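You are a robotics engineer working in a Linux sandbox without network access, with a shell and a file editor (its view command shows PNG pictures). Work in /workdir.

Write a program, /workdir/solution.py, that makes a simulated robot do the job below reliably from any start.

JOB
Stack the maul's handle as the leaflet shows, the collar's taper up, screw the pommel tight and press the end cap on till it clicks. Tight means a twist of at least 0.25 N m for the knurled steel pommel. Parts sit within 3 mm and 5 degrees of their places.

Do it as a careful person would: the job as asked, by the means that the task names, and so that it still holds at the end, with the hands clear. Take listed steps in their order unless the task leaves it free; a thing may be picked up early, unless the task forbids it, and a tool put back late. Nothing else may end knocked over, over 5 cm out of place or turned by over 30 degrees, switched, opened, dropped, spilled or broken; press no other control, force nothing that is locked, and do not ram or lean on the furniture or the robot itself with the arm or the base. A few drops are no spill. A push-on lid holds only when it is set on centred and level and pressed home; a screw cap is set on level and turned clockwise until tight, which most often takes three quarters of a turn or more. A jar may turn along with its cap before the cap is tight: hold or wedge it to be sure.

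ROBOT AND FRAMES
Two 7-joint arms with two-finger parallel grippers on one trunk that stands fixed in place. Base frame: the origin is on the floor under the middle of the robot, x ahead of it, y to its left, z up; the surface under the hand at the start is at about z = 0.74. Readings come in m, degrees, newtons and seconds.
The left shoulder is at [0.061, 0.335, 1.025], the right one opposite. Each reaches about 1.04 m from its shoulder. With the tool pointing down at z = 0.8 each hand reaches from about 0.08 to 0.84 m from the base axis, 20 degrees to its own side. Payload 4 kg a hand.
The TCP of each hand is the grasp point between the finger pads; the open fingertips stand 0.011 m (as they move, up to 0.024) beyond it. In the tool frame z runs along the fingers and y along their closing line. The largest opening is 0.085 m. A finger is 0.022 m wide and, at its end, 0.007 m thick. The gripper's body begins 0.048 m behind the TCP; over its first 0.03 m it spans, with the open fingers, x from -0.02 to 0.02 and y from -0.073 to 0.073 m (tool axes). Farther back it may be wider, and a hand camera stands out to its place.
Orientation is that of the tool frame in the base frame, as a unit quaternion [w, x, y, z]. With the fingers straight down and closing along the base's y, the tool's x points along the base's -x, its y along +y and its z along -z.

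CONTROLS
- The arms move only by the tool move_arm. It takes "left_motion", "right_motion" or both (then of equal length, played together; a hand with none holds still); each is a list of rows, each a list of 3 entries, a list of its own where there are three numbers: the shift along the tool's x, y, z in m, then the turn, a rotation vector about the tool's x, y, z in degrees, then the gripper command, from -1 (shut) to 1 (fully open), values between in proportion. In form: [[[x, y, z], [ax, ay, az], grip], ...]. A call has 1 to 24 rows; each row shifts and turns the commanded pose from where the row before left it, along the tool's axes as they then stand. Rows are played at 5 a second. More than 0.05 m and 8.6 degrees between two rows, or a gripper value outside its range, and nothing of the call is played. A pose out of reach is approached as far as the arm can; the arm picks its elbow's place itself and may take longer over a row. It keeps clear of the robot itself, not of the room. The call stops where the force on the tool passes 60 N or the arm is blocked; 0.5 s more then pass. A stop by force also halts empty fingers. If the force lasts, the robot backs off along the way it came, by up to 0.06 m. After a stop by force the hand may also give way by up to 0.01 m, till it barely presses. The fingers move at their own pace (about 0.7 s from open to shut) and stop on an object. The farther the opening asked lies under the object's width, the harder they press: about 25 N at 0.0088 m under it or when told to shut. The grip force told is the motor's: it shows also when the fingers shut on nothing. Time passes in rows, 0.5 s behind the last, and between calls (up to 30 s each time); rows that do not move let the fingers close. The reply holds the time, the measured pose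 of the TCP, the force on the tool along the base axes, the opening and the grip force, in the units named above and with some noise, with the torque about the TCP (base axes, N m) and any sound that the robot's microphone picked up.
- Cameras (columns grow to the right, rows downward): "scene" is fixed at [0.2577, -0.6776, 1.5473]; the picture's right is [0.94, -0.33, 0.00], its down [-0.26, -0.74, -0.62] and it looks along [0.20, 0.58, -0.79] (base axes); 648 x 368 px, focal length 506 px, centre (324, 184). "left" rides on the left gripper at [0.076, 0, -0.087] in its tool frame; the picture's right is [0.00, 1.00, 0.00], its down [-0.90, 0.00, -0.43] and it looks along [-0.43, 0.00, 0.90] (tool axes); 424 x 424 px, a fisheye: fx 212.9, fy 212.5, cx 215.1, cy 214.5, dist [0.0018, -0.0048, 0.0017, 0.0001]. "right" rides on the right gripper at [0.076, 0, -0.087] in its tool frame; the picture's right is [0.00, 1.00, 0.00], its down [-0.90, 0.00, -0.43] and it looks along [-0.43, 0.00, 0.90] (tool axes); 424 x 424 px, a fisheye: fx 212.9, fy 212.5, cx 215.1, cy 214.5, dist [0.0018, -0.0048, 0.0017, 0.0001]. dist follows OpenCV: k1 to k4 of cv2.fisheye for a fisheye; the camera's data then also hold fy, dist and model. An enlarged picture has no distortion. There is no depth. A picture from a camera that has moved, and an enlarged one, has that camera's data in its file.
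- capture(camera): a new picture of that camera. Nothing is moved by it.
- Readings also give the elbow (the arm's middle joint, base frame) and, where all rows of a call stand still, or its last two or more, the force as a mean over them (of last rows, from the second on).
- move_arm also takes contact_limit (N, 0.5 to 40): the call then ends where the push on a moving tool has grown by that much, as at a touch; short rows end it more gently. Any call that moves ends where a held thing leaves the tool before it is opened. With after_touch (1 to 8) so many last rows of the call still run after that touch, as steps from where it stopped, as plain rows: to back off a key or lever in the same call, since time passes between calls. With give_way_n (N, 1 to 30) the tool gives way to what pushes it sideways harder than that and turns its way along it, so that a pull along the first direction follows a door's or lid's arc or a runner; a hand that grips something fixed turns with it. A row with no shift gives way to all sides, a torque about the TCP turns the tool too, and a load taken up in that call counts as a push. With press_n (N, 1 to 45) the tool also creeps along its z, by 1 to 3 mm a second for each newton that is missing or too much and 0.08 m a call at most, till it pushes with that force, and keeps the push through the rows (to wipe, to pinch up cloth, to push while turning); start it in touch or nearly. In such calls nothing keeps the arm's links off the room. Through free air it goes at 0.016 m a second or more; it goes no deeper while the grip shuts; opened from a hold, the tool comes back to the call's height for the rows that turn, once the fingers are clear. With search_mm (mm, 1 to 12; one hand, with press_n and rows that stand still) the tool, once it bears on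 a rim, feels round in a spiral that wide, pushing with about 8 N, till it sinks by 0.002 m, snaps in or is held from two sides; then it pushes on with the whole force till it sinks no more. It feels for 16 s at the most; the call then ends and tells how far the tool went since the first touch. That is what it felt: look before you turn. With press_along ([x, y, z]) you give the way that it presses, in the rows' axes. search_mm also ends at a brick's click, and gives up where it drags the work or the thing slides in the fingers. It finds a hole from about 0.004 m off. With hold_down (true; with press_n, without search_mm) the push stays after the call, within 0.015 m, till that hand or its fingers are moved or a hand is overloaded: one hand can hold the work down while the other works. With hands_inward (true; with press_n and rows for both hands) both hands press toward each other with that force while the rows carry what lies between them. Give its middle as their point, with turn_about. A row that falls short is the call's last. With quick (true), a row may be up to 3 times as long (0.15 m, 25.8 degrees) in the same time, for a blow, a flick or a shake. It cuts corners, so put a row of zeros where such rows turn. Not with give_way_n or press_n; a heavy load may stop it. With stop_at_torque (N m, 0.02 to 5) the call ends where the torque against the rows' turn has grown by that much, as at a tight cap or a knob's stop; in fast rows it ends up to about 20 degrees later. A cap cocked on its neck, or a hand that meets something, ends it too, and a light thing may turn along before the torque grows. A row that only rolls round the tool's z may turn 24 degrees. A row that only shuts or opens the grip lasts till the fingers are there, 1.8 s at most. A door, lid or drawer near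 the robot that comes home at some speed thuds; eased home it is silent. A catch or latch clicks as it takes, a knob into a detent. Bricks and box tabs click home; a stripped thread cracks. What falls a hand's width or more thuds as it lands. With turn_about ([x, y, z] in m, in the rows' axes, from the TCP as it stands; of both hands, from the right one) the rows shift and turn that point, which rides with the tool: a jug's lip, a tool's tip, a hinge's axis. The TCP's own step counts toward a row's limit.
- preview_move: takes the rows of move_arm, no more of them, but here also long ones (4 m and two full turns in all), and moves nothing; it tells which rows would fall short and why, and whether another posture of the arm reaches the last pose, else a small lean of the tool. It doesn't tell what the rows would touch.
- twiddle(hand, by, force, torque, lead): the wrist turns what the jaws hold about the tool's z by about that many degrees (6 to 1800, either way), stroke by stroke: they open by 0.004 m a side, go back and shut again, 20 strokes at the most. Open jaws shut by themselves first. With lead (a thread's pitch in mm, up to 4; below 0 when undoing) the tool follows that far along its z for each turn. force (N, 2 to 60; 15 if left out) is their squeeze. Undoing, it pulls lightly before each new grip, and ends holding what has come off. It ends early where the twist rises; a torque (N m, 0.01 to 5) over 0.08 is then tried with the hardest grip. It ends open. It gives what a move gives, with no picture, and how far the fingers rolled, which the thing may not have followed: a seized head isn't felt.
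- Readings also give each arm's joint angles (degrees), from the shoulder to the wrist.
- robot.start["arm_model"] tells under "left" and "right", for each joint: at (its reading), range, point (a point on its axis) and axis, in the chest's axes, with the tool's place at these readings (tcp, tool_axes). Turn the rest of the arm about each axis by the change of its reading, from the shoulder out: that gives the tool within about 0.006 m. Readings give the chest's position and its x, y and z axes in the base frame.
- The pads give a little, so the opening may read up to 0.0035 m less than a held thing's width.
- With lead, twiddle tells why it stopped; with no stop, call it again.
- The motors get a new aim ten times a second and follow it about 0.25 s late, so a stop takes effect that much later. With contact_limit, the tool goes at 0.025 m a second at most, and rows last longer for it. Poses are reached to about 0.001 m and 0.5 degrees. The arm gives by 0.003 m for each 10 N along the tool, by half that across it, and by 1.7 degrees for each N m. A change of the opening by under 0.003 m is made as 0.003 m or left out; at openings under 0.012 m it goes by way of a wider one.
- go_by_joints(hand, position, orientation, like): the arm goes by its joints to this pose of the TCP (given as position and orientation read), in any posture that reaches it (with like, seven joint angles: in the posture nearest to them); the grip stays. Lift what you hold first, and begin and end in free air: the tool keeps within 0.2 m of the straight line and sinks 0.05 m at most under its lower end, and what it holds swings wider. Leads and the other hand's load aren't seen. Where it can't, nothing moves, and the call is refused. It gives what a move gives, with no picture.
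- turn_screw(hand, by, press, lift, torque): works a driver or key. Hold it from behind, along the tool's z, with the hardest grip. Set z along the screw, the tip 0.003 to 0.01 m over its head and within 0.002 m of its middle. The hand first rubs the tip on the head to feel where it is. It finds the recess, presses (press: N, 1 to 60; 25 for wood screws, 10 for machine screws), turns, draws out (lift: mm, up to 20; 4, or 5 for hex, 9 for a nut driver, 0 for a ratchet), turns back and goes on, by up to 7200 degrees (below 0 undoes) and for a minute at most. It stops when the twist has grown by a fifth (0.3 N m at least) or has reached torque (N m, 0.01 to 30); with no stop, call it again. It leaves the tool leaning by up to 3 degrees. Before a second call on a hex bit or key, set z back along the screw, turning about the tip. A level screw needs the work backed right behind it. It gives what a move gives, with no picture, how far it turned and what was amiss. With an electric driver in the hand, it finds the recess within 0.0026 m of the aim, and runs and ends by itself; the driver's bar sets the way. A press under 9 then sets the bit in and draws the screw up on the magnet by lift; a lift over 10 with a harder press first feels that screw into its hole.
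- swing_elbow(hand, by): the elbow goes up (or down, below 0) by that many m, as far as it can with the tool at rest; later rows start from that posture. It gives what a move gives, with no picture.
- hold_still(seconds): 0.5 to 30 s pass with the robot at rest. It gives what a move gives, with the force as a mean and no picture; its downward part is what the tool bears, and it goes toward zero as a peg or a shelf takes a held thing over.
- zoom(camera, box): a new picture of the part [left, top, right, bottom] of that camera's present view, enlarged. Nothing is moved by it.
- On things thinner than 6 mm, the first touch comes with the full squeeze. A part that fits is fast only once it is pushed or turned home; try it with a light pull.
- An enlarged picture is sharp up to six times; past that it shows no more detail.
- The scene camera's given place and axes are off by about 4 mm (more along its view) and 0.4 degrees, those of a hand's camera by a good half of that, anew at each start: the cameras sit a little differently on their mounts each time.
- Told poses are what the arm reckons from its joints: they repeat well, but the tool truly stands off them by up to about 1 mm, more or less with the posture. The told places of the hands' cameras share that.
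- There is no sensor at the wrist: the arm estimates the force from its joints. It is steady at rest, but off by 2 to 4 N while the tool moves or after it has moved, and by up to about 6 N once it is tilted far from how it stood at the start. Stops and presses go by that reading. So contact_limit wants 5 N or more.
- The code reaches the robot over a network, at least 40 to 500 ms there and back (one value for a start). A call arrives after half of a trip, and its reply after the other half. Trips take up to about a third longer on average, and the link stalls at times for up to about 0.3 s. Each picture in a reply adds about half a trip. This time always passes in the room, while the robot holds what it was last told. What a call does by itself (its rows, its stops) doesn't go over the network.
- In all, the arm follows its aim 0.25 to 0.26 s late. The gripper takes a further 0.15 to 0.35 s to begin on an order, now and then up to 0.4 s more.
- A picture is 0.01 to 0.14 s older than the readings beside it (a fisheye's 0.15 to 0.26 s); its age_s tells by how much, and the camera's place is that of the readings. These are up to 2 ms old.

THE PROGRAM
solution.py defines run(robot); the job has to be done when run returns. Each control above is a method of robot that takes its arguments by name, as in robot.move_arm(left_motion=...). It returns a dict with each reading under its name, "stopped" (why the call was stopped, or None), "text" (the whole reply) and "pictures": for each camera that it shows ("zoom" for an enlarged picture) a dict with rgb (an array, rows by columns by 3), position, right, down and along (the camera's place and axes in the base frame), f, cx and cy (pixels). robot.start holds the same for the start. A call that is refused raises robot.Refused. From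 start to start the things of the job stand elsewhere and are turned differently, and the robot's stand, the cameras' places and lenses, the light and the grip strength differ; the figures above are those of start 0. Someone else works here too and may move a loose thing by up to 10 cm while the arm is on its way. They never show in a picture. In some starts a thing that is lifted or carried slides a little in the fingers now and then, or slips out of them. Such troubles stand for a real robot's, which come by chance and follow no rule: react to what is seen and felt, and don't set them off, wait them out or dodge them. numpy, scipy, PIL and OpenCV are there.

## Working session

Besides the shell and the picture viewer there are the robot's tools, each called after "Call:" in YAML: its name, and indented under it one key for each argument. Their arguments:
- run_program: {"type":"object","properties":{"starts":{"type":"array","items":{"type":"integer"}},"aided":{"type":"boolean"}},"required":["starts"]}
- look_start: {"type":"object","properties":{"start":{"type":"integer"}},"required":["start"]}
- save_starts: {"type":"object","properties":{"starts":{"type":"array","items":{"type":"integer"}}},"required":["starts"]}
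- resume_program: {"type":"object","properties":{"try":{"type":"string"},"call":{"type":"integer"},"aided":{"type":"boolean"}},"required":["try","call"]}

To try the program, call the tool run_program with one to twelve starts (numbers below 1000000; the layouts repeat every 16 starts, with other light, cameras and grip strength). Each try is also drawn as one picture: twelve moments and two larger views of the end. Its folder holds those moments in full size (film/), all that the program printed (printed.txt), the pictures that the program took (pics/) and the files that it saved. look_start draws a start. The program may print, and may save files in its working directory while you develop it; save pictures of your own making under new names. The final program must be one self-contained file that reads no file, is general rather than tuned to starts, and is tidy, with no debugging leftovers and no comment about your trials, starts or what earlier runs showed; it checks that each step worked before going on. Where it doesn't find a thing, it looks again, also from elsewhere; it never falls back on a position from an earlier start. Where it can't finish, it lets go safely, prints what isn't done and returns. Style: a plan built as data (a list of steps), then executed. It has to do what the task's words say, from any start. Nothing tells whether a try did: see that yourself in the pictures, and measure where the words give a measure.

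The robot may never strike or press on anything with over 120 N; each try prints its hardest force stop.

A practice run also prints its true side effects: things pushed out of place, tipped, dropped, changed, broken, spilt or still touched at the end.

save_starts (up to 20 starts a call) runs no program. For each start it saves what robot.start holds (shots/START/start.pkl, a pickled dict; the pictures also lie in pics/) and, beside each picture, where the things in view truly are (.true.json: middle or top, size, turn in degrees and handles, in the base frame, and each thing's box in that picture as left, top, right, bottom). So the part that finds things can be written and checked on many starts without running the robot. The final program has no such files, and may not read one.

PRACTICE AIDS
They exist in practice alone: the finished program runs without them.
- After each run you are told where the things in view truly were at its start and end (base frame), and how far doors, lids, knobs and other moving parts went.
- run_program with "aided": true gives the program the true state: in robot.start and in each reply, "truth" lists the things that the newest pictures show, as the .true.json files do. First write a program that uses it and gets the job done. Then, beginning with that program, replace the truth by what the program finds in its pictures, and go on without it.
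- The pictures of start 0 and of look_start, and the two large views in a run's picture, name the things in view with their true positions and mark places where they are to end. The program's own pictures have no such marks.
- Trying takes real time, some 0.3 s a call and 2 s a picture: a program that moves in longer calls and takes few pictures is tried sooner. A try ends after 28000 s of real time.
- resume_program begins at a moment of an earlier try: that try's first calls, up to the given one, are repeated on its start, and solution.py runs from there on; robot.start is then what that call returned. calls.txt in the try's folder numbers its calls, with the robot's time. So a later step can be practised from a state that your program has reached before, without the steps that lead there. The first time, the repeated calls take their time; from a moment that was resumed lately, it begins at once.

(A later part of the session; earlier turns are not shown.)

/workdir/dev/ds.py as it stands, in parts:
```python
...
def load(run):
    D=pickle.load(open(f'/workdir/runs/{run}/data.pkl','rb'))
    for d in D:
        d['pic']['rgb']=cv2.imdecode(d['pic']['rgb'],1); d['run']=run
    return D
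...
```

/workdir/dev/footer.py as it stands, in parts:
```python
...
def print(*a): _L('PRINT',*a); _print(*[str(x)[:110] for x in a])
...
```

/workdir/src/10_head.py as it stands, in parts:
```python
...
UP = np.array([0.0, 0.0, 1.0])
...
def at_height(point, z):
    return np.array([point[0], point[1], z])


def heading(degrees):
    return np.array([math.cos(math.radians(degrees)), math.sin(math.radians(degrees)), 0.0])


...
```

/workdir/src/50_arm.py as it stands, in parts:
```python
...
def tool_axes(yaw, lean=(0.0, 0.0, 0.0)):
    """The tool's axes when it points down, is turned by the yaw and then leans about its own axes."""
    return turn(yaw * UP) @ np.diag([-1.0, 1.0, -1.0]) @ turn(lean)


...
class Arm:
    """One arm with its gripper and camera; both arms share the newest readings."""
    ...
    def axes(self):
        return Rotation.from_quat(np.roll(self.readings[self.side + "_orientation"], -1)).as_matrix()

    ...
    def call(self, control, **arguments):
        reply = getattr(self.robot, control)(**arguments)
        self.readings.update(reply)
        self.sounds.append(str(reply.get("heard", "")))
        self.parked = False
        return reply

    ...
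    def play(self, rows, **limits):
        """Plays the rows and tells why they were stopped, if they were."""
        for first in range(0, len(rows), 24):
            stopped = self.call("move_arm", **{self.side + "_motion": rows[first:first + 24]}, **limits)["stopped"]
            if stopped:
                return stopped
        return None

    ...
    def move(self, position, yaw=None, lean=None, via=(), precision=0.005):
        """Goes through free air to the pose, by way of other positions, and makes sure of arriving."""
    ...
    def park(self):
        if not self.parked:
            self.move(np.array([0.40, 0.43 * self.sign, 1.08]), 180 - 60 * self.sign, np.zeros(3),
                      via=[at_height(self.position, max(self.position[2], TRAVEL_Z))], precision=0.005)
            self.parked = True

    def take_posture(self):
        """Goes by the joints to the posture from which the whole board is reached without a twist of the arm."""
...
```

Call:
run_program:
  starts: [19,23,25,26,27,28,29,30,31]
  aided: true

```text
start 19: the program ran to its end; ended at 710 s after 354 calls; force stops 0; side effects: none; picture: runs/020_start19/film.png
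truly, at the start (base frame, m): maul head middle [0.343, 0.147, 0.851], turned -179.0 degrees; brass collar middle [0.295, -0.246, 0.76], turned -172.0 degrees; black leather washer middle [0.599, 0.264, 0.758], turned -36.0 degrees; red leather washer middle [0.491, -0.039, 0.758], turned -151.0 degrees; brass shim middle [0.427, -0.251, 0.763], turned -89.0 degrees; orange leather washer middle [0.627, -0.034, 0.756], turned 96.0 degrees; cream leather washer middle [0.314, -0.148, 0.759], turned 11.0 degrees; orange leather washer middle [0.421, -0.349, 0.759], turned 67.0 degrees; cream leather washer middle [0.451, 0.29, 0.759], turned -115.0 degrees; brass shim middle [0.418, 0.119, 0.763], turned -89.0 degrees; red leather washer middle [0.497, 0.034, 0.758], turned -118.0 degrees; black leather washer middle [0.554, -0.03, 0.758], turned -156.0 degrees; knurled steel pommel middle [0.351, 0.035, 0.76], turned -27.0 degrees; brass end cap middle [0.463, -0.09, 0.76], turned 137.0 degrees; maul board middle [0.451, -0.02, 0.753], turned -89.0 degrees
truly, at the end (base frame, m): maul head middle [0.344, 0.147, 0.851], turned -180.0 degrees; brass collar middle [0.344, 0.147, 0.832], turned -179.0 degrees; black leather washer middle [0.344, 0.147, 0.92], turned -35.0 degrees; red leather washer middle [0.344, 0.147, 0.911], turned -153.0 degrees; brass shim middle [0.344, 0.147, 0.905], turned -92.0 degrees; orange leather washer middle [0.344, 0.147, 0.865], turned 110.0 degrees; cream leather washer middle [0.344, 0.147, 0.898], turned 11.0 degrees; orange leather washer middle [0.344, 0.147, 0.887], turned 68.0 degrees; cream leather washer middle [0.344, 0.147, 0.876], turned -112.0 degrees; brass shim middle [0.344, 0.147, 0.858], turned -91.0 degrees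; red leather washer middle [0.344, 0.147, 0.852], turned -113.0 degrees; black leather washer middle [0.344, 0.147, 0.843], turned -149.0 degrees; knurled steel pommel middle [0.344, 0.147, 0.931], turned -93.0 degrees; brass end cap middle [0.344, 0.147, 0.946], turned 147.0 degrees; yellow duster middle [0.612, 0.559, 0.763], its own corners [[0.721, 0.585, 0.742], [0.627, 0.568, 0.74], [0.535, 0.468, 0.741], [0.633, 0.588, 0.802]], 20% lying open
The maul is assembled.

start 23: the program ran to its end; ended at 659 s after 350 calls; force stops 0; side effects: none; picture: runs/020_start23/film.png
truly, at the start (base frame, m): maul head middle [0.541, 0.026, 0.851], turned 81.0 degrees; brass collar middle [0.445, -0.306, 0.76], turned 119.0 degrees; black leather washer middle [0.617, 0.163, 0.758], turned 164.0 degrees; red leather washer middle [0.438, -0.115, 0.758], turned 36.0 degrees; brass shim middle [0.465, -0.243, 0.763], turned -91.0 degrees; orange leather washer middle [0.614, 0.03, 0.759], turned 162.0 degrees; cream leather washer middle [0.466, 0.022, 0.759], turned -38.0 degrees; orange leather washer middle [0.572, -0.257, 0.759], turned 24.0 degrees; cream leather washer middle [0.412, 0.202, 0.759], turned -148.0 degrees; brass shim middle [0.474, 0.127, 0.763], turned -91.0 degrees; red leather washer middle [0.55, 0.249, 0.758], turned -160.0 degrees; black leather washer middle [0.651, -0.04, 0.758], turned 161.0 degrees; knurled steel pommel middle [0.38, -0.067, 0.76], turned -178.0 degrees; brass end cap middle [0.523, -0.174, 0.76], turned -139.0 degrees; maul board middle [0.501, -0.014, 0.753], turned -91.0 degrees; yellow duster middle [0.662, 0.509, 0.763], its own corners [[0.771, 0.535, 0.742], [0.677, 0.518, 0.74],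 [0.585, 0.418, 0.741], [0.683, 0.538, 0.802]], 20% lying open
truly, at the end (base frame, m): maul head middle [0.541, 0.026, 0.851], turned 80.0 degrees; brass collar middle [0.541, 0.027, 0.832], turned 115.0 degrees; black leather washer middle [0.541, 0.026, 0.92], turned 163.0 degrees; red leather washer middle [0.541, 0.026, 0.852], turned 33.0 degrees; brass shim middle [0.541, 0.027, 0.905], turned -101.0 degrees; orange leather washer middle [0.541, 0.026, 0.865], turned 159.0 degrees; cream leather washer middle [0.541, 0.026, 0.876], turned -31.0 degrees; orange leather washer middle [0.541, 0.026, 0.887], turned 21.0 degrees; cream leather washer middle [0.541, 0.026, 0.898], turned -150.0 degrees; brass shim middle [0.541, 0.026, 0.858], turned -87.0 degrees; red leather washer middle [0.541, 0.027, 0.911], turned -162.0 degrees; black leather washer middle [0.541, 0.027, 0.843], turned 175.0 degrees; knurled steel pommel middle [0.541, 0.026, 0.931], turned 128.0 degrees; brass end cap middle [0.541, 0.026, 0.946], turned -146.0 degrees; yellow duster middle [0.662, 0.509, 0.763], its own corners [[0.771, 0.535, 0.742], [0.677, 0.518, 0.74], [0.585, 0.418, 0.741], [0.683, 0.538, 0.802]], 20% lying open
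stack part 2 (black): the fingers missed the black
The maul is assembled.

start 25: the program ran to its end; ended at 633 s after 340 calls; force stops 0; side effects: none; picture: runs/020_start25/film.png
truly, at the start (base frame, m): maul head middle [0.468, 0.116, 0.851], turned -22.0 degrees; brass collar middle [0.453, -0.143, 0.76], turned -45.0 degrees; black leather washer middle [0.71, 0.263, 0.758], turned -43.0 degrees; red leather washer middle [0.51, -0.051, 0.758], turned 145.0 degrees; brass shim middle [0.542, -0.18, 0.763], turned -89.0 degrees; orange leather washer middle [0.644, 0.349, 0.759], turned 71.0 degrees; cream leather washer middle [0.433, 0.027, 0.759], turned -174.0 degrees; orange leather washer middle [0.653, -0.257, 0.759], turned -71.0 degrees; cream leather washer middle [0.568, 0.375, 0.759], turned -124.0 degrees; brass shim middle [0.534, 0.19, 0.763], turned -89.0 degrees; red leather washer middle [0.439, 0.304, 0.758], turned 37.0 degrees; black leather washer middle [0.709, -0.097, 0.758], turned -53.0 degrees; knurled steel pommel middle [0.604, 0.192, 0.76], turned 91.0 degrees; brass end cap middle [0.589, 0.019, 0.76], turned -176.0 degrees; maul board middle [0.567, 0.051, 0.753], turned -89.0 degrees
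truly, at the end (base frame, m): maul head middle [0.468, 0.116, 0.851], turned -24.0 degrees; brass collar middle [0.468, 0.116, 0.832], turned -56.0 degrees; black leather washer middle [0.468, 0.116, 0.843], turned -46.0 degrees; red leather washer middle [0.468, 0.116, 0.852], turned 150.0 degrees; brass shim middle [0.468, 0.116, 0.905], turned -93.0 degrees; orange leather washer middle [0.468, 0.116, 0.865], turned 67.0 degrees; cream leather washer middle [0.468, 0.116, 0.876], turned -178.0 degrees; orange leather washer middle [0.468, 0.116, 0.887], turned -69.0 degrees; cream leather washer middle [0.468, 0.116, 0.898], turned -129.0 degrees; brass shim middle [0.468, 0.116, 0.858], turned -90.0 degrees; red leather washer middle [0.468, 0.116, 0.911], turned 39.0 degrees; black leather washer middle [0.468, 0.116, 0.92], turned -52.0 degrees; knurled steel pommel middle [0.468, 0.116, 0.931], turned 53.0 degrees; brass end cap middle [0.468, 0.116, 0.946], turned 175.0 degrees
The maul is assembled.

start 26: the program ran to its end; ended at 492 s after 303 calls; force stops 0; side effects: none; picture: runs/020_start26/film.png
truly, at the start (base frame, m): maul head middle [0.414, 0.161, 0.851], turned 95.0 degrees; brass collar middle [0.394, -0.076, 0.76], turned -137.0 degrees; black leather washer middle [0.661, 0.428, 0.758], turned -15.0 degrees; red leather washer middle [0.448, 0.0, 0.758], turned 61.0 degrees; brass shim middle [0.475, -0.115, 0.763], turned -90.0 degrees; orange leather washer middle [0.67, 0.223, 0.759], turned -113.0 degrees; cream leather washer middle [0.385, 0.274, 0.759], turned 47.0 degrees; orange leather washer middle [0.617, -0.181, 0.759], turned -91.0 degrees; cream leather washer middle [0.521, 0.323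, 0.759], turned 72.0 degrees; brass shim middle [0.475, 0.255, 0.763], turned -90.0 degrees; red leather washer middle [0.552, 0.385, 0.758], turned -135.0 degrees; black leather washer middle [0.595, 0.013, 0.758], turned -15.0 degrees; knurled steel pommel middle [0.555, 0.071, 0.76], turned 92.0 degrees; brass end cap middle [0.446, 0.093, 0.76], turned 156.0 degrees; maul board middle [0.505, 0.115, 0.753], turned -90.0 degrees; yellow duster middle [0.662, 0.659, 0.763], its own corners [[0.771, 0.685, 0.742], [0.677, 0.669, 0.74], [0.585, 0.568, 0.741], [0.682, 0.688, 0.802]], 20% lying open
truly, at the end (base frame, m): maul head middle [0.414, 0.162, 0.851], turned 95.0 degrees; brass collar middle [0.414, 0.162, 0.832], turned -143.0 degrees; black leather washer middle [0.415, 0.162, 0.92], turned -14.0 degrees; red leather washer middle [0.414, 0.162, 0.852], turned 61.0 degrees; brass shim middle [0.415, 0.162, 0.905], turned -91.0 degrees; orange leather washer middle [0.415, 0.162, 0.865], turned -117.0 degrees; cream leather washer middle [0.415, 0.162, 0.876], turned 51.0 degrees; orange leather washer middle [0.415, 0.162, 0.887], turned -92.0 degrees; cream leather washer middle [0.415, 0.162, 0.898], turned 71.0 degrees; brass shim middle [0.415, 0.162, 0.858], turned -90.0 degrees; red leather washer middle [0.415, 0.162, 0.911], turned -143.0 degrees; black leather washer middle [0.415, 0.162, 0.843], turned -13.0 degrees; knurled steel pommel middle [0.414, 0.162, 0.936], turned 91.0 degrees; brass end cap middle [0.446, 0.093, 0.76], turned 156.0 degrees; maul board middle [0.505, 0.115, 0.753], turned -90.0 degrees
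screw the pommel tight: the right arm was stopped: stopped in row 11 (right hand): the arm was blocked; the co
screw the pommel tight: the right arm was stopped: stopped in row 2 (right hand): the arm was blocked (upper a
screw the pommel tight: the right arm was stopped: stopped in row 6 (right hand): the arm was blocked (upper a
screw the pommel tight: the right arm was stopped: stopped in row 3 (right hand): the arm was blocked (upper a
screw the pommel tight: the right arm was stopped: stopped in row 3 (right hand): the arm was blocked; the com
screw the pommel tight: the right arm was stopped: stopped in row 3 (right hand): the arm was blocked; the com
screw the pommel tight: the right arm was stopped: stopped in row 4 (right hand): the arm was blocked; the com
screw the pommel tight: the right arm was stopped: stopped in row 3 (right hand): the arm was blocked; the com
Stopped at 'screw the pommel tight': 8 tries failed
Not done: screw the pommel tight; set the cap on; press the cap home; take the hands away
While letting go: the right arm was stopped: stopped in row 3 (right hand): the arm was blocked (upper arm on something outside)

start 27: the program ran to its end; ended at 585 s after 334 calls; force stops 0; side effects: none; picture: runs/020_start27/film.png
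truly, at the start (base frame, m): maul head middle [0.363, 0.069, 0.851], turned -48.0 degrees; brass collar middle [0.394, -0.245, 0.76], turned 129.0 degrees; black leather washer middle [0.642, 0.202, 0.758], turned 97.0 degrees; red leather washer middle [0.447, 0.093, 0.758], turned 154.0 degrees; brass shim middle [0.478, -0.2, 0.763], turned -88.0 degrees; orange leather washer middle [0.646, 0.109, 0.759], turned 2.0 degrees; cream leather washer middle [0.369, -0.104, 0.759], turned -31.0 degrees; orange leather washer middle [0.549, -0.263, 0.759], turned -137.0 degrees; cream leather washer middle [0.466, 0.335, 0.759], turned 28.0 degrees; brass shim middle [0.466, 0.169, 0.763], turned -88.0 degrees; red leather washer middle [0.452, -0.039, 0.758], turned 98.0 degrees; black leather washer middle [0.673, -0.237, 0.758], turned 39.0 degrees; knurled steel pommel middle [0.372, -0.032, 0.76], turned 124.0 degrees; brass end cap middle [0.502, 0.033, 0.76], turned -117.0 degrees; maul board middle [0.5, 0.03, 0.753], turned -88.0 degrees; yellow duster middle [0.662, 0.559, 0.763], its own corners [[0.771, 0.585, 0.742], [0.677, 0.569, 0.74], [0.585, 0.468, 0.741], [0.682, 0.588, 0.802]], 20% lying open
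truly, at the end (base frame, m): maul head middle [0.363, 0.069, 0.851], turned -47.0 degrees; brass collar middle [0.363, 0.069, 0.832], turned 129.0 degrees; black leather washer middle [0.363, 0.07, 0.843], turned 88.0 degrees; red leather washer middle [0.363, 0.07, 0.852], turned 148.0 degrees; brass shim middle [0.363, 0.069, 0.905], turned -91.0 degrees; orange leather washer middle [0.363, 0.069, 0.865], turned 7.0 degrees; cream leather washer middle [0.363, 0.069, 0.898], turned -31.0 degrees; orange leather washer middle [0.363, 0.069, 0.887], turned -141.0 degrees; cream leather washer middle [0.363, 0.069, 0.876], turned 27.0 degrees; brass shim middle [0.363, 0.07, 0.858], turned -92.0 degrees; red leather washer middle [0.363, 0.069, 0.911], turned 97.0 degrees; black leather washer middle [0.363, 0.069, 0.92], turned 37.0 degrees; knurled steel pommel middle [0.363, 0.069, 0.931], turned 76.0 degrees; brass end cap middle [0.363, 0.069, 0.946], turned -118.0 degrees; yellow duster middle [0.662, 0.559, 0.763], its own corners [[0.771, 0.585, 0.742], [0.677, 0.569, 0.74], [0.585, 0.468, 0.741], [0.682, 0.588, 0.802]], 20% lying open
The maul is assembled.

start 28: the program ran to its end; ended at 676 s after 360 calls; force stops 0; side effects: none; picture: runs/020_start28/film.png
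truly, at the start (base frame, m): maul head middle [0.355, 0.2, 0.851], turned 129.0 degrees; brass collar middle [0.475, -0.346, 0.76], turned 25.0 degrees; black leather washer middle [0.609, 0.126, 0.758], turned -91.0 degrees; red leather washer middle [0.286, -0.122, 0.758], turned -61.0 degrees; brass shim middle [0.425, -0.265, 0.763], turned -90.0 degrees; orange leather washer middle [0.586, -0.07, 0.759], turned -51.0 degrees; cream leather washer middle [0.372, -0.17, 0.759], turned 160.0 degrees; orange leather washer middle [0.591, -0.249, 0.759], turned 158.0 degrees; cream leather washer middle [0.474, 0.247, 0.759], turned 25.0 degrees; brass shim middle [0.425, 0.105, 0.763], turned -90.0 degrees; red leather washer middle [0.4, -0.06, 0.758], turned 148.0 degrees; black leather washer middle [0.557, -0.14, 0.758], turned -54.0 degrees; knurled steel pommel middle [0.366, 0.015, 0.76], turned 87.0 degrees; brass end cap middle [0.445, -0.158, 0.76], turned 8.0 degrees; maul board middle [0.455, -0.035, 0.753], turned -90.0 degrees; maul leaflet middle [0.742, 0.026, 0.873], turned -91.0 degrees
truly, at the end (base frame, m): maul head middle [0.354, 0.2, 0.851], turned 129.0 degrees; brass collar middle [0.354, 0.201, 0.832], turned 41.0 degrees; black leather washer middle [0.354, 0.201, 0.843], turned -79.0 degrees; red leather washer middle [0.354, 0.2, 0.911], turned -62.0 degrees; brass shim middle [0.354, 0.2, 0.905], turned -91.0 degrees; orange leather washer middle [0.354, 0.2, 0.865], turned -54.0 degrees; cream leather washer middle [0.354, 0.201, 0.898], turned 159.0 degrees; orange leather washer middle [0.354, 0.201, 0.887], turned 159.0 degrees; cream leather washer middle [0.354, 0.2, 0.876], turned 16.0 degrees; brass shim middle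 [0.354, 0.2, 0.858], turned -84.0 degrees; red leather washer middle [0.354, 0.2, 0.852], turned 149.0 degrees; black leather washer middle [0.354, 0.2, 0.92], turned -56.0 degrees; knurled steel pommel middle [0.354, 0.2, 0.931], turned 26.0 degrees; brass end cap middle [0.354, 0.2, 0.946], turned 4.0 degrees; yellow duster middle [0.612, 0.509, 0.763], its own corners [[0.721, 0.535, 0.742], [0.627, 0.519, 0.74], [0.535, 0.418, 0.741], [0.632, 0.538, 0.802]], 20% lying open
stack part 6 (cream): the fingers missed the cream
The maul is assembled.

start 29: the program ran to its end; ended at 742 s after 341 calls; force stops 0; side effects: none; picture: runs/020_start29/film.png
truly, at the start (base frame, m): maul head middle [0.478, -0.001, 0.851], turned -82.0 degrees; brass collar middle [0.35, -0.4, 0.76], turned 147.0 degrees; black leather washer middle [0.604, -0.035, 0.758], turned 83.0 degrees; red leather washer middle [0.482, -0.094, 0.758], turned -18.0 degrees; brass shim middle [0.431, -0.434, 0.763], turned -89.0 degrees; orange leather washer middle [0.559, -0.222, 0.759], turned 82.0 degrees; cream leather washer middle [0.356, -0.094, 0.759], turned -74.0 degrees; orange leather washer middle [0.486, -0.512, 0.759], turned 18.0 degrees; cream leather washer middle [0.398, 0.08, 0.759], turned -87.0 degrees; brass shim middle [0.428, -0.064, 0.763], turned -89.0 degrees; red leather washer middle [0.326, -0.222, 0.758], turned 168.0 degrees; black leather washer middle [0.555, -0.125, 0.758], turned -137.0 degrees; knurled steel pommel middle [0.504, 0.071, 0.76], turned 35.0 degrees; brass end cap middle [0.439, -0.14, 0.76], turned 73.0 degrees; maul board middle [0.459, -0.204, 0.753], turned -89.0 degrees; yellow duster middle [0.612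, 0.359, 0.763], its own corners [[0.721, 0.385, 0.742], [0.627, 0.368, 0.74], [0.535, 0.268, 0.741], [0.633, 0.388, 0.802]], 20% lying open
truly, at the end (base frame, m): maul head middle [0.479, -0.001, 0.851], turned -81.0 degrees; brass collar middle [0.479, -0.001, 0.832], turned 154.0 degrees; black leather washer middle [0.479, -0.001, 0.843], turned 91.0 degrees; red leather washer middle [0.479, -0.001, 0.852], turned -19.0 degrees; brass shim middle [0.479, -0.001, 0.905], turned -89.0 degrees; orange leather washer middle [0.479, -0.001, 0.865], turned 87.0 degrees; cream leather washer middle [0.479, -0.001, 0.898], turned -72.0 degrees; orange leather washer middle [0.479, -0.001, 0.887], turned 21.0 degrees; cream leather washer middle [0.478, -0.001, 0.876], turned -84.0 degrees; brass shim middle [0.479, -0.001, 0.858], turned -63.0 degrees; red leather washer middle [0.479, -0.001, 0.911], turned 165.0 degrees; black leather washer middle [0.479, -0.001, 0.92], turned -135.0 degrees; knurled steel pommel middle [0.479, -0.001, 0.931], turned -11.0 degrees; brass end cap middle [0.479, -0.001, 0.946], turned 73.0 degrees; yellow duster middle [0.612, 0.359, 0.763], its own corners [[0.721, 0.385, 0.742], [0.627, 0.368, 0.74], [0.535, 0.268, 0.741], [0.633, 0.388, 0.802]], 20% lying open; maul board middle [0.459, -0.204, 0.753], turned -89.0 degrees
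stack part 1 (collar): the right arm was stopped: stopped in row 1 (right hand): the held thing left the tool;
The maul is assembled.

start 30: the program ran to its end; ended at 588 s after 348 calls; force stops 0; side effects: none; picture: runs/020_start30/film.png
truly, at the start (base frame, m): maul head middle [0.51, 0.069, 0.851], turned -141.0 degrees; brass collar middle [0.555, -0.247, 0.76], turned 88.0 degrees; black leather washer middle [0.676, 0.186, 0.758], turned -85.0 degrees; red leather washer middle [0.408, 0.064, 0.758], turned 148.0 degrees; brass shim middle [0.479, -0.199, 0.763], turned -90.0 degrees; orange leather washer middle [0.639, 0.086, 0.759], turned 104.0 degrees; cream leather washer middle [0.329, -0.111, 0.754], turned 129.0 degrees; orange leather washer middle [0.455, -0.255, 0.759], turned -71.0 degrees; cream leather washer middle [0.421, 0.287, 0.759], turned 69.0 degrees; brass shim middle [0.481, 0.171, 0.763], turned -90.0 degrees; red leather washer middle [0.549, -0.058, 0.758], turned 88.0 degrees; black leather washer middle [0.673, -0.116, 0.758], turned -11.0 degrees; knurled steel pommel middle [0.453, -0.027, 0.76], turned -1.0 degrees; brass end cap middle [0.388, 0.138, 0.76], turned -137.0 degrees; maul board middle [0.51, 0.031, 0.753], turned -90.0 degrees
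truly, at the end (base frame, m): maul head middle [0.51, 0.069, 0.851], turned -141.0 degrees; brass collar middle [0.51, 0.069, 0.832], turned 84.0 degrees; black leather washer middle [0.511, 0.07, 0.843], turned -92.0 degrees; red leather washer middle [0.51, 0.069, 0.852], turned 154.0 degrees; brass shim middle [0.51, 0.07, 0.905], turned -89.0 degrees; orange leather washer middle [0.51, 0.069, 0.865], turned 106.0 degrees; cream leather washer middle [0.51, 0.07, 0.898], turned 137.0 degrees; orange leather washer middle [0.51, 0.069, 0.887], turned -78.0 degrees; cream leather washer middle [0.51, 0.07, 0.876], turned 67.0 degrees; brass shim middle [0.51, 0.069, 0.858], turned -89.0 degrees; red leather washer middle [0.51, 0.07, 0.911], turned 83.0 degrees; black leather washer middle [0.51, 0.07, 0.92], turned -15.0 degrees; knurled steel pommel middle [0.51, 0.069, 0.931], turned -55.0 degrees; brass end cap middle [0.51, 0.069, 0.946], turned -140.0 degrees; yellow duster middle [0.662, 0.559, 0.763], its own corners [[0.771, 0.585, 0.742], [0.677, 0.569, 0.74], [0.585, 0.468, 0.741], [0.682, 0.588, 0.802]], 20% lying open
The maul is assembled.

start 31: the program ran to its end; ended at 671 s after 340 calls; force stops 0; side effects: none; picture: runs/020_start31/film.png
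truly, at the start (base frame, m): maul head middle [0.481, -0.046, 0.851], turned 8.0 degrees; brass collar middle [0.393, -0.338, 0.76], turned -107.0 degrees; black leather washer middle [0.579, 0.29, 0.758], turned -115.0 degrees; red leather washer middle [0.295, 0.034, 0.758], turned 94.0 degrees; brass shim middle [0.413, -0.252, 0.763], turned -90.0 degrees; orange leather washer middle [0.581, -0.16, 0.759], turned 107.0 degrees; cream leather washer middle [0.32, -0.079, 0.759], turned 30.0 degrees; orange leather washer middle [0.505, -0.236, 0.759], turned -7.0 degrees; cream leather washer middle [0.402, 0.25, 0.759], turned 167.0 degrees; brass shim middle [0.416, 0.118, 0.763], turned -90.0 degrees; red leather washer middle [0.414, 0.061, 0.758], turned 130.0 degrees; black leather washer middle [0.509, 0.091, 0.758], turned -8.0 degrees; knurled steel pommel middle [0.348, 0.038, 0.76], turned 73.0 degrees; brass end cap middle [0.351, 0.094, 0.76], turned 150.0 degrees; maul board middle [0.445, -0.022, 0.753], turned -90.0 degrees; maul leaflet middle [0.794, 0.079, 0.873], turned -96.0 degrees
truly, at the end (base frame, m): maul head middle [0.482, -0.046, 0.851], turned 8.0 degrees; brass collar middle [0.482, -0.046, 0.832], turned -103.0 degrees; black leather washer middle [0.482, -0.046, 0.92], turned -114.0 degrees; red leather washer middle [0.482, -0.045, 0.911], turned 96.0 degrees; brass shim middle [0.482, -0.046, 0.905], turned -92.0 degrees; orange leather washer middle [0.482, -0.046, 0.865], turned 115.0 degrees; cream leather washer middle [0.482, -0.046, 0.876], turned 29.0 degrees; orange leather washer middle [0.482, -0.046, 0.887], turned -8.0 degrees; cream leather washer middle [0.482, -0.046, 0.898], turned 166.0 degrees;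 brass shim middle [0.482, -0.046, 0.858], turned -82.0 degrees; red leather washer middle [0.482, -0.046, 0.852], turned 135.0 degrees; black leather washer middle [0.483, -0.046, 0.843], turned 0.0 degrees; knurled steel pommel middle [0.482, -0.046, 0.931], turned 7.0 degrees; brass end cap middle [0.482, -0.046, 0.946], turned 150.0 degrees; yellow duster middle [0.612, 0.509, 0.763], its own corners [[0.721, 0.535, 0.742], [0.627, 0.519, 0.74], [0.535, 0.418, 0.741], [0.632, 0.538, 0.802]], 20% lying open
The maul is assembled.
```

```bash
cd /workdir && awk '/STEP screw the pommel/,0' runs/020_start26/log.txt | cut -c1-260; tail -42 runs/020_start26/calls.txt | head -16 | cut -c1-250; for r in runs/020_*; do echo $r $(tail -1 $r/log.txt); done
```

```text
 466.8 STEP screw the pommel tight
 470.8   preview every row is in reach
 474.2    move_arm right stopped in row 11 (right hand): the arm was blocked; the commanded pos  z 0.914 F [6.4, 1.9, -0.8] o 0.0852
 477.3 PRINT screw the pommel tight: the right arm was stopped: stopped in row 11 (right hand): the arm was blocked; the commanded pose is now the measured one
 478.3    move_arm right stopped in row 2 (right hand): the arm was blocked (upper arm on somet  z 0.9152 F [6.9, 2.3, -1.5] o 0.0852
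 480.3 PRINT screw the pommel tight: the right arm was stopped: stopped in row 2 (right hand): the arm was blocked (upper arm on something outside); the commanded pose is now the measured one
 480.3    move_arm right stopped in row 6 (right hand): the arm was blocked (upper arm on somet  z 1.0047 F [5.9, 1.4, 0.2] o 0.0852
 482.1 PRINT screw the pommel tight: the right arm was stopped: stopped in row 6 (right hand): the arm was blocked (upper arm on something outside); the commanded pose is now the measured one
 482.1    move_arm right stopped in row 3 (right hand): the arm was blocked (upper arm on somet  z 1.0061 F [4.7, 1.6, -1.1] o 0.0852
 483.5 PRINT screw the pommel tight: the right arm was stopped: stopped in row 3 (right hand): the arm was blocked (upper arm on something outside); the commanded pose is now the measured one
 483.5    move_arm right stopped in row 3 (right hand): the arm was blocked; the commanded pose  z 1.0067 F [5.3, 2.1, -1.6] o 0.0852
 484.8 PRINT screw the pommel tight: the right arm was stopped: stopped in row 3 (right hand): the arm was blocked; the commanded pose is now the measured one
 484.8    move_arm right stopped in row 3 (right hand): the arm was blocked; the commanded pose  z 1.0082 F [5.6, 1.1, -0.6] o 0.0852
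 487.0 PRINT screw the pommel tight: the right arm was stopped: stopped in row 3 (right hand): the arm was blocked; the commanded pose is now the measured one
 487.0    move_arm right stopped in row 4 (right hand): the arm was blocked; the commanded pose  z 1.012 F [5.5, 1.6, -0.8] o 0.0852
 488.5 PRINT screw the pommel tight: the right arm was stopped: stopped in row 4 (right hand): the arm was blocked; the commanded pose is now the measured one
 488.5    move_arm right stopped in row 3 (right hand): the arm was blocked; the commanded pose  z 1.0132 F [5.7, 1.3, -1.5] o 0.0852
 489.8 PRINT screw the pommel tight: the right arm was stopped: stopped in row 3 (right hand): the arm was blocked; the commanded pose is now the measured one
 489.8 PRINT Stopped at 'screw the pommel tight': 8 tries failed
 489.8 PRINT Not done: screw the pommel tight; set the cap on; press the cap home; take the hands away
 489.8    move_arm right stopped in row 3 (right hand): the arm was blocked (upper arm on somet  z 1.0146 F [5.0, 1.8, -0.5] o 0.0852
 491.4 PRINT While letting go: the right arm was stopped: stopped in row 3 (right hand): the arm was blocked (upper arm on something outside); the commanded pose is now the measured one
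 491.4 elbows (-0.5419, 0.3629) board [506.0, 116.0] cpu 15.972657049 pics 80
262 427.2 s zoom
263 428.6 s move_arm
264 429.6 s move_arm
265 430.6 s move_arm
266 432.7 s move_arm
267 433.9 s move_arm
268 434.2 s zoom
269 435.9 s move_arm
270 438.3 s move_arm
271 438.6 s zoom
272 443.6 s move_arm
273 443.9 s zoom
274 445.4 s move_arm
275 446.5 s move_arm
276 447.5 s move_arm
277 449.9 s move_arm
runs/020_start19 709.8 elbows (-0.389, 0.4159) board [450.0, -20.0] cpu 19.109053492 pics 89
runs/020_start23 659.3 elbows (-0.3492, 0.3979) board [500.0, -14.0] cpu 18.752439652 pics 90
runs/020_start25 632.5 elbows (-0.551, 0.3619) board [568.0, 50.0] cpu 18.183244858 pics 87
runs/020_start26 491.4 elbows (-0.5419, 0.3629) board [506.0, 116.0] cpu 15.972657049 pics 80
runs/020_start27 585.1 elbows (-0.3811, 0.6703) board [502.0, 30.0] cpu 18.479270186 pics 90
runs/020_start28 675.6 elbows (-0.522, 0.3621) board [456.0, -34.0] cpu 19.131864305 pics 93
runs/020_start29 741.3 elbows (-0.4009, 0.486) board [460.0, -202.0] cpu 17.614673077 pics 89
runs/020_start30 588.4 elbows (-0.351, 0.4419) board [510.0, 32.0] cpu 19.141775813 pics 88
runs/020_start31 671.1 elbows (-0.3511, 0.3909) board [444.0, -20.0] cpu 17.436535062 pics 86
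```

View /workdir/runs/020_start26/film.png

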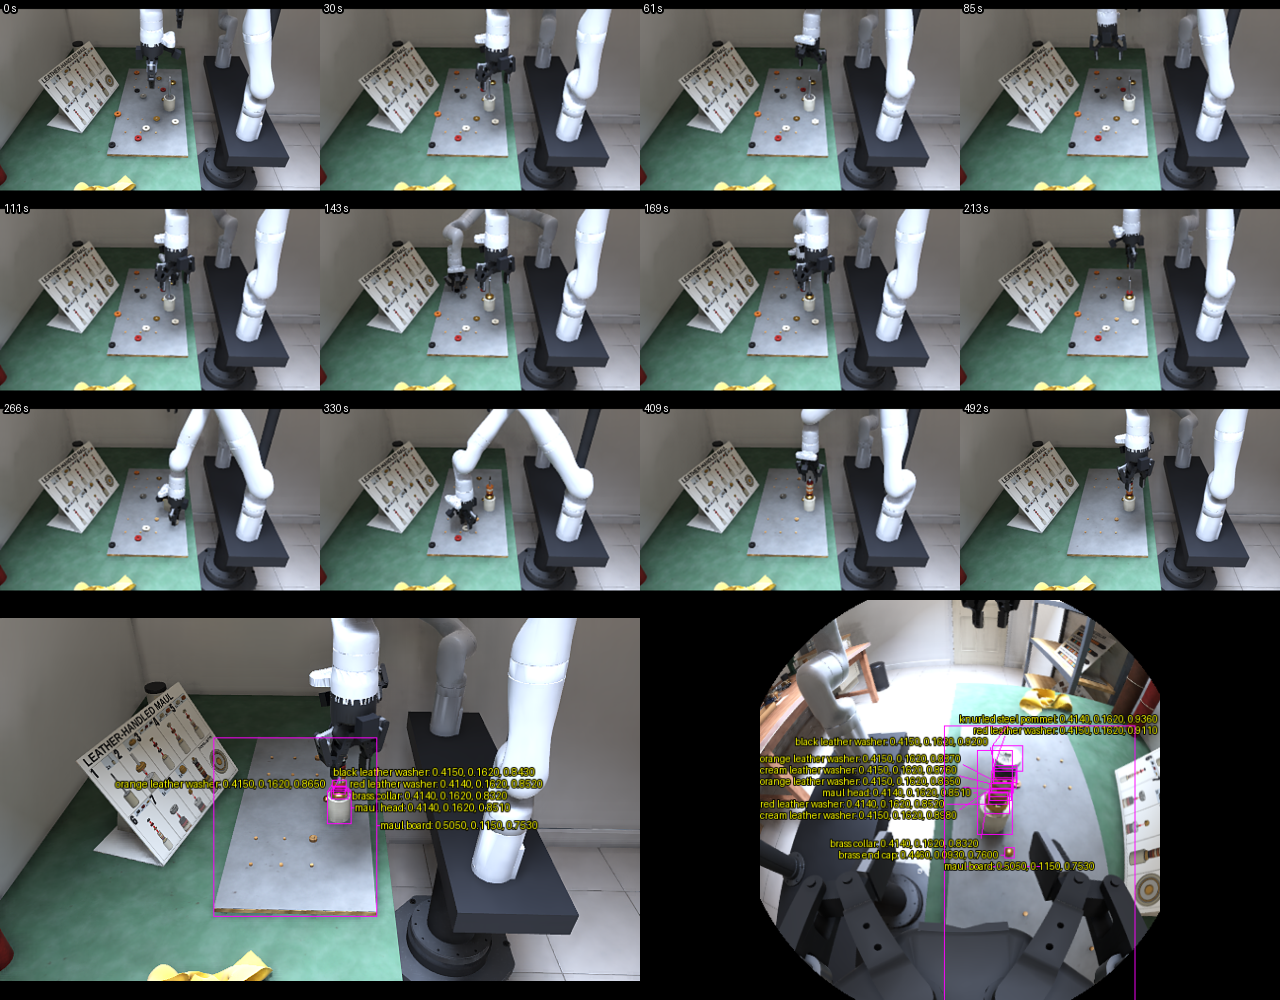

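```bash
cd /workdir && sed -n 283,294p runs/020_start26/calls.txt; python3 - <<'E'
import pickle,glob,numpy as np,json
s=pickle.load(open(glob.glob('shots/0/start.pkl')[0],'rb'))
m=s['arm_model']['right']
print(json.dumps(m,default=lambda a:np.round(a,3).tolist())[:1800])
for k in range(16):
    for f in glob.glob(f'shots/{k}/pics/*scene.true.json'):
        d=json.load(open(f)); d=d if isinstance(d,list) else d['things']
        g=lambda n:next((t.get('centre') or t.get('middle') for t in d if n in t['name']),None)
        print(k,g('head')[:2] if g('head') else None,g('board')[:2] if g('board') else None,g('duster') and g('duster')[:2],end=' | ')
E
```

```text
283 458.8 s move_arm
284 459.8 s move_arm
285 460.8 s move_arm
286 463.2 s move_arm
287 463.6 s zoom
288 465.2 s move_arm
289 466.8 s move_arm
290 467.2 s zoom
291 470.8 s move_arm
292 471.1 s preview_move
293 474.2 s move_arm
294 477.3 s move_arm
{"at": [123.61, -29.51, 72.75, 89.31, 28.53, 99.03, 131.55], "range": [[-175.0, 175.0], [-126.0, 126.0], [-175.0, 175.0], [2.0, 145.0], [-175.0, 175.0], [-117.0, 117.0], [-175.0, 175.0]], "point": [[0.06, -0.33, -0.1284], [0.0645, -0.327, 0.0], [0.1271, -0.4098, 0.1831], [0.18, -0.4927, 0.3692], [0.3122, -0.3354, 0.4048], [0.3815, -0.2571, 0.4214], [0.3815, -0.2572, 0.2539]], "axis": [[0.0, 0.0, 1.0], [-0.8328, -0.5535, 0.0], [-0.2727, 0.4102, -0.8703], [-0.707, 0.528, 0.4704], [-0.6557, -0.7386, -0.1565], [-0.7477, 0.6641, -0.0014], [-0.0008, 0.0013, 1.0]], "slides": [false, false, false, false, false, false, false], "tcp": [0.3816, -0.2573, 0.1119], "tool_axes": [[-1.0, 0.0012, -0.0008], [0.0012, 1.0, -0.0013], [0.0008, -0.0013, -1.0]]}
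0 [0.428, -0.022] [0.509, -0.055] None | 1 [0.399, -0.207] [0.509, -0.092] None | 2 [0.297, -0.147] [0.405, -0.035] None | 3 [0.343, 0.147] [0.451, -0.02] None | 4 [0.257, 0.223] [0.394, 0.063] [0.562, 0.609] | 5 [0.516, -0.108] [0.555, -0.035] None | 6 [0.284, -0.054] [0.456, 0.092] None | 7 [0.541, 0.027] [0.501, -0.014] None | 8 [0.528, -0.025] [0.497, 0.036] None | 9 [0.468, 0.116] [0.567, 0.051] None | 10 [0.414, 0.161] [0.505, 0.115] None | 11 [0.363, 0.069] [0.5, 0.03] None | 12 [0.355, 0.2] [0.455, -0.035] [0.612, 0.509] | 13 [0.478, -0.001] [0.459, -0.204] [0.612, 0.359] | 14 [0.51, 0.069] [0.51, 0.031] None | 15 [0.481, -0.046] [0.445, -0.022] [0.612, 0.509] | 
```

```bash
cd /workdir && cp solution.py dev/sol_dev_backup.py && cat src/10_head.py src/20_shapes.py src/30_view.py src/50_arm.py > solution.py && cat >> solution.py <<'E'

def run(robot):
    R=dict(robot.start)
    pics={s:robot.capture(camera=s)['pictures'][s] for s in('left','right')}
    class S: pass
    fake=S(); fake.start=dict(R,pictures=pics)
    a=Arm(fake,'right',R); a.robot=robot
    def show(t): print(t,np.round(a.position,3),'elbow',np.round(R['right_elbow'],2),np.round(R['right_joint angles']).astype(int))
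    grip=np.array([.414,.162,.807]); yaw=270; back=heading(yaw)
    show('start')
    a.move(grip+0.2*back+0.22*UP,yaw,np.zeros(3)); show('w0')
    for k,l in enumerate((12,24,36,48,60,72)):
        f=(k+1)/6
        a.move(grip+(0.2-0.08*f)*back+(0.22-0.12*f)*UP,yaw,np.array([0,l,0.]));show('l%d'%l)
        if R['right_elbow'][1]<-0.36:
            r=a.call('swing_elbow',hand='right',by=0.2); show(' swung '+str(r['stopped']))
    for w in (grip+0.105*back+0.05*UP,grip+0.09*back,grip+0.05*back):
        a.move(w); show('w')
E
```

```text
(no output)
```

Call:
resume_program:
  try: "020_start26"
  call: 291

```text
start 26: the program ran to its end; ended at 494 s after 16 calls; force stops 0; side effects: none; picture: runs/021_start26/film.png
truly, at the start (base frame, m): maul head middle [0.414, 0.161, 0.851], turned 95.0 degrees; brass collar middle [0.394, -0.076, 0.76], turned -137.0 degrees; black leather washer middle [0.661, 0.428, 0.758], turned -15.0 degrees; red leather washer middle [0.448, 0.0, 0.758], turned 61.0 degrees; brass shim middle [0.475, -0.115, 0.763], turned -90.0 degrees; orange leather washer middle [0.67, 0.223, 0.759], turned -113.0 degrees; cream leather washer middle [0.385, 0.274, 0.759], turned 47.0 degrees; orange leather washer middle [0.617, -0.181, 0.759], turned -91.0 degrees; cream leather washer middle [0.521, 0.323, 0.759], turned 72.0 degrees; brass shim middle [0.475, 0.255, 0.763], turned -90.0 degrees; red leather washer middle [0.552, 0.385, 0.758], turned -135.0 degrees; black leather washer middle [0.595, 0.013, 0.758], turned -15.0 degrees; knurled steel pommel middle [0.555, 0.071, 0.76], turned 92.0 degrees; brass end cap middle [0.446, 0.093, 0.76], turned 156.0 degrees; maul board middle [0.505, 0.115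, 0.753], turned -90.0 degrees; yellow duster middle [0.662, 0.659, 0.763], its own corners [[0.771, 0.685, 0.742], [0.677, 0.669, 0.74], [0.585, 0.568, 0.741], [0.682, 0.688, 0.802]], 20% lying open
truly, at the end (base frame, m): maul head middle [0.414, 0.162, 0.851], turned 95.0 degrees; brass collar middle [0.414, 0.162, 0.832], turned -143.0 degrees; black leather washer middle [0.415, 0.162, 0.92], turned -14.0 degrees; red leather washer middle [0.414, 0.162, 0.852], turned 61.0 degrees; brass shim middle [0.415, 0.162, 0.905], turned -91.0 degrees; orange leather washer middle [0.415, 0.162, 0.865], turned -117.0 degrees; cream leather washer middle [0.415, 0.162, 0.876], turned 51.0 degrees; orange leather washer middle [0.415, 0.162, 0.887], turned -92.0 degrees; cream leather washer middle [0.415, 0.162, 0.898], turned 71.0 degrees; brass shim middle [0.415, 0.162, 0.858], turned -90.0 degrees; red leather washer middle [0.415, 0.162, 0.911], turned -143.0 degrees; black leather washer middle [0.415, 0.162, 0.843], turned -13.0 degrees; knurled steel pommel middle [0.414, 0.162, 0.936], turned 91.0 degrees; brass end cap middle [0.446, 0.093, 0.76], turned 156.0 degrees; maul board middle [0.505, 0.115, 0.753], turned -90.0 degrees; maul leaflet middle [0.857, 0.117, 0.873], turned -105.0 degrees
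start [ 0.4   -0.43   1.079] elbow [ 0.09 -0.39  1.44] [-57  10 -48  93   8  80  68]
w0 [ 0.414 -0.038  1.027] elbow [ 0.27 -0.31  1.39] [  7  31 -54  82  25  80  28]
l12 [ 0.414 -0.025  1.007] elbow [ 0.27 -0.36  1.39] [ -4  30 -60  91  21  64  32]
l24 [ 0.414 -0.01   0.988] elbow [ 0.27 -0.39  1.38] [-14  32 -66 100  16  48  38]
 swung None [ 0.414 -0.011  0.988] elbow [ 0.21 -0.33  1.42] [  2  22 -36 101  -9  48  60]
l36 [0.414 0.002 0.966] elbow [ 0.25 -0.37  1.4 ] [-10  28 -45 109 -22  34  78]
 swung None [0.414 0.002 0.966] elbow [ 0.21 -0.32  1.42] [  8  22 -20 110 -41  41  95]
l48 [0.414 0.016 0.948] elbow [ 0.27 -0.37  1.39] [ -9  31 -38 116 -54  31 115]
 swung None [0.414 0.015 0.947] elbow [ 0.25 -0.31  1.4 ] [  7  27 -15 116 -67  42 125]
l60 [0.414 0.029 0.927] elbow [ 0.32 -0.37  1.35] [ -6  39 -29 121 -85  40 152]
 swung None [0.414 0.029 0.927] elbow [ 0.3  -0.3   1.37] [  9  35  -7 122 -89  53 153]
l72 [0.414 0.042 0.908] elbow [ 0.37 -0.31  1.31] [  5  48 -10 123 -98  63 171]
w [0.414 0.056 0.856] elbow [ 0.39 -0.22  1.26] [  19   55    7  121 -104   76  175]
w [0.413 0.072 0.807] elbow [ 0.39 -0.14  1.2 ] [  31   64   19  118 -111   89  175]
w [0.415 0.112 0.808] elbow [ 0.37 -0.12  1.21] [  35   64   17  116 -116   85  172]
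```

```bash
cd /workdir && cat src/10_head.py src/20_shapes.py src/30_view.py src/50_arm.py > solution.py && cat >> solution.py <<'E'

def run(robot):
    R=dict(robot.start)
    arms={s:Arm(robot,s,R) for s in('left','right')}
    for a in arms.values(): a.take_posture()
    head=[t for t in robot.start['truth'] if 'head' in t['name']][0]['centre']
    side='right' if head[1]>0 else 'left'; a=arms[side]
    arms['left' if side=='right' else 'right'].park()
    out=open('out.txt','w')
    def J(): return np.round(R[side+'_joint angles']).astype(int).tolist()
    for x,y,sw in ([(.414,.16,0),(.414,.16,-20),(.35,.09,0),(.48,.1,0),(.27,.09,0),(.27,.09,20),(.42,.22,0),(.45,0,0)] if side=='right' else [(.43,-.02,0),(.43,-.02,-20),(.29,-.05,0),(.29,-.05,20),(.52,-.1,0),(.36,.07,0),(.54,.03,0),(.3,.09,30)]):
        grip=np.array([x,y,.807]); yaw=a.rest_yaw+sw*a.sign; back=heading(yaw); lean=np.array([0,72.,0])
        high=at_height(grip+0.09*back,1.08)
        q=np.roll(Rotation.from_matrix(tool_axes(yaw,lean)).as_quat(),1).tolist()
        try: r=a.call('go_by_joints',hand=side,position=high.tolist(),orientation=q,like=[0,30,0,110,0,-60,0])
        except robot.Refused as e: print(x,y,sw,'REFUSED',str(e)[:200],file=out); continue
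        s='%s %s %s  '%(x,y,sw)+str(J()); E=[R[side+'_elbow'][1]]
        def go(p):
            sh=a.axes.T@(p-a.position); n=int(np.linalg.norm(sh)/0.04)+1
            st=a.play([[(sh/n).tolist(),[0,0,0],1.0]]*n); E.append(R[side+'_elbow'][1]); return st or round(np.linalg.norm(a.position-p)*1000)
        res=[go(grip+0.09*back+0.13*UP),go(grip+0.09*back),go(grip+0.008*back)]; s+=str(J())
        res+=[go(grip+0.09*back),go(high)]; s+=str(J())
        print(s,res,np.round(E,2).tolist(),a.take_posture(),file=out,flush=True)
E
```

```text
(no output)
```

Call:
run_program:
  starts: [1,4]
  aided: true

```text
start 1: the program ran to its end; ended at 154 s after 47 calls; force stops 0; side effects: none; picture: runs/022_start1/film.png
truly, at the start (base frame, m): maul head middle [0.399, -0.207, 0.851], turned -13.0 degrees; brass collar middle [0.61, -0.376, 0.76], turned -70.0 degrees; black leather washer middle [0.689, 0.187, 0.744], turned 97.0 degrees; red leather washer middle [0.44, -0.065, 0.758], turned 170.0 degrees; brass shim middle [0.485, -0.322, 0.763], turned -88.0 degrees; orange leather washer middle [0.675, -0.125, 0.759], turned -110.0 degrees; cream leather washer middle [0.508, -0.185, 0.759], turned 90.0 degrees; orange leather washer middle [0.407, -0.33, 0.759], turned -76.0 degrees; cream leather washer middle [0.441, 0.136, 0.759], turned 17.0 degrees; brass shim middle [0.475, 0.047, 0.763], turned -88.0 degrees; red leather washer middle [0.379, 0.121, 0.758], turned -29.0 degrees; black leather washer middle [0.611, -0.267, 0.758], turned -151.0 degrees; knurled steel pommel middle [0.366, 0.036, 0.76], turned 94.0 degrees; brass end cap middle [0.37, -0.09, 0.76], turned -28.0 degrees; maul board middle [0.509, -0.092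, 0.753], turned -88.0 degrees; maul leaflet middle [0.82, -0.195, 0.873], turned -88.0 degrees
truly, at the end (base frame, m): maul head middle [0.399, -0.207, 0.851], turned -13.0 degrees; brass collar middle [0.61, -0.376, 0.76], turned -70.0 degrees; black leather washer middle [0.689, 0.187, 0.744], turned 97.0 degrees; red leather washer middle [0.44, -0.065, 0.758], turned 170.0 degrees; brass shim middle [0.485, -0.322, 0.763], turned -88.0 degrees; orange leather washer middle [0.675, -0.125, 0.759], turned -110.0 degrees; cream leather washer middle [0.508, -0.185, 0.759], turned 90.0 degrees; orange leather washer middle [0.407, -0.33, 0.759], turned -76.0 degrees; cream leather washer middle [0.441, 0.136, 0.759], turned 17.0 degrees; brass shim middle [0.475, 0.047, 0.763], turned -88.0 degrees; red leather washer middle [0.379, 0.121, 0.758], turned -29.0 degrees; black leather washer middle [0.611, -0.267, 0.758], turned -151.0 degrees; knurled steel pommel middle [0.379, -0.016, 0.76], turned 90.0 degrees; brass end cap middle [0.37, -0.09, 0.76], turned -28.0 degrees; yellow duster middle [0.662, 0.459, 0.763], its own corners [[0.771, 0.485, 0.742], [0.677, 0.469, 0.74], [0.585, 0.368, 0.741], [0.682, 0.488, 0.802]], 20% lying open

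start 4: the program ran to its end; ended at 191 s after 53 calls; force stops 0; side effects: none; picture: runs/022_start4/film.png
truly, at the start (base frame, m): maul head middle [0.257, 0.223, 0.851], turned 45.0 degrees; brass collar middle [0.492, -0.213, 0.76], turned 56.0 degrees; black leather washer middle [0.544, 0.249, 0.758], turned 143.0 degrees; red leather washer middle [0.227, -0.005, 0.758], turned 163.0 degrees; brass shim middle [0.362, -0.167, 0.763], turned -90.0 degrees; orange leather washer middle [0.504, 0.046, 0.759], turned -128.0 degrees; cream leather washer middle [0.288, -0.024, 0.759], turned 1.0 degrees; orange leather washer middle [0.519, -0.132, 0.759], turned 16.0 degrees; cream leather washer middle [0.361, 0.376, 0.759], turned -166.0 degrees; brass shim middle [0.365, 0.203, 0.763], turned -90.0 degrees; red leather washer middle [0.439, 0.063, 0.758], turned 54.0 degrees; black leather washer middle [0.571, 0.077, 0.753], turned -92.0 degrees; knurled steel pommel middle [0.33, 0.152, 0.76], turned 178.0 degrees; brass end cap middle [0.303, 0.07, 0.76], turned -179.0 degrees; maul board middle [0.394, 0.063, 0.753], turned -90.0 degrees; yellow duster middle [0.562, 0.609, 0.763], its own corners [[0.671, 0.635, 0.742], [0.577, 0.618, 0.74], [0.485, 0.518, 0.741], [0.583, 0.638, 0.802]], 20% lying open
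truly, at the end (base frame, m): maul head middle [0.257, 0.223, 0.851], turned 45.0 degrees; brass collar middle [0.492, -0.213, 0.76], turned 56.0 degrees; black leather washer middle [0.544, 0.249, 0.758], turned 143.0 degrees; red leather washer middle [0.227, -0.005, 0.758], turned 163.0 degrees; brass shim middle [0.362, -0.167, 0.763], turned -90.0 degrees; orange leather washer middle [0.504, 0.046, 0.759], turned -128.0 degrees; cream leather washer middle [0.288, -0.024, 0.759], turned 1.0 degrees; orange leather washer middle [0.519, -0.132, 0.759], turned 16.0 degrees; cream leather washer middle [0.361, 0.376, 0.759], turned -166.0 degrees; brass shim middle [0.365, 0.203, 0.763], turned -90.0 degrees; red leather washer middle [0.439, 0.063, 0.758], turned 54.0 degrees; black leather washer middle [0.571, 0.077, 0.753], turned -92.0 degrees; knurled steel pommel middle [0.33, 0.152, 0.76], turned 178.0 degrees; brass end cap middle [0.303, 0.07, 0.76], turned -179.0 degrees; yellow duster middle [0.562, 0.609, 0.763], its own corners [[0.671, 0.635, 0.742], [0.577, 0.618, 0.74], [0.485, 0.518, 0.741], [0.583, 0.638, 0.802]], 20% lying open
```

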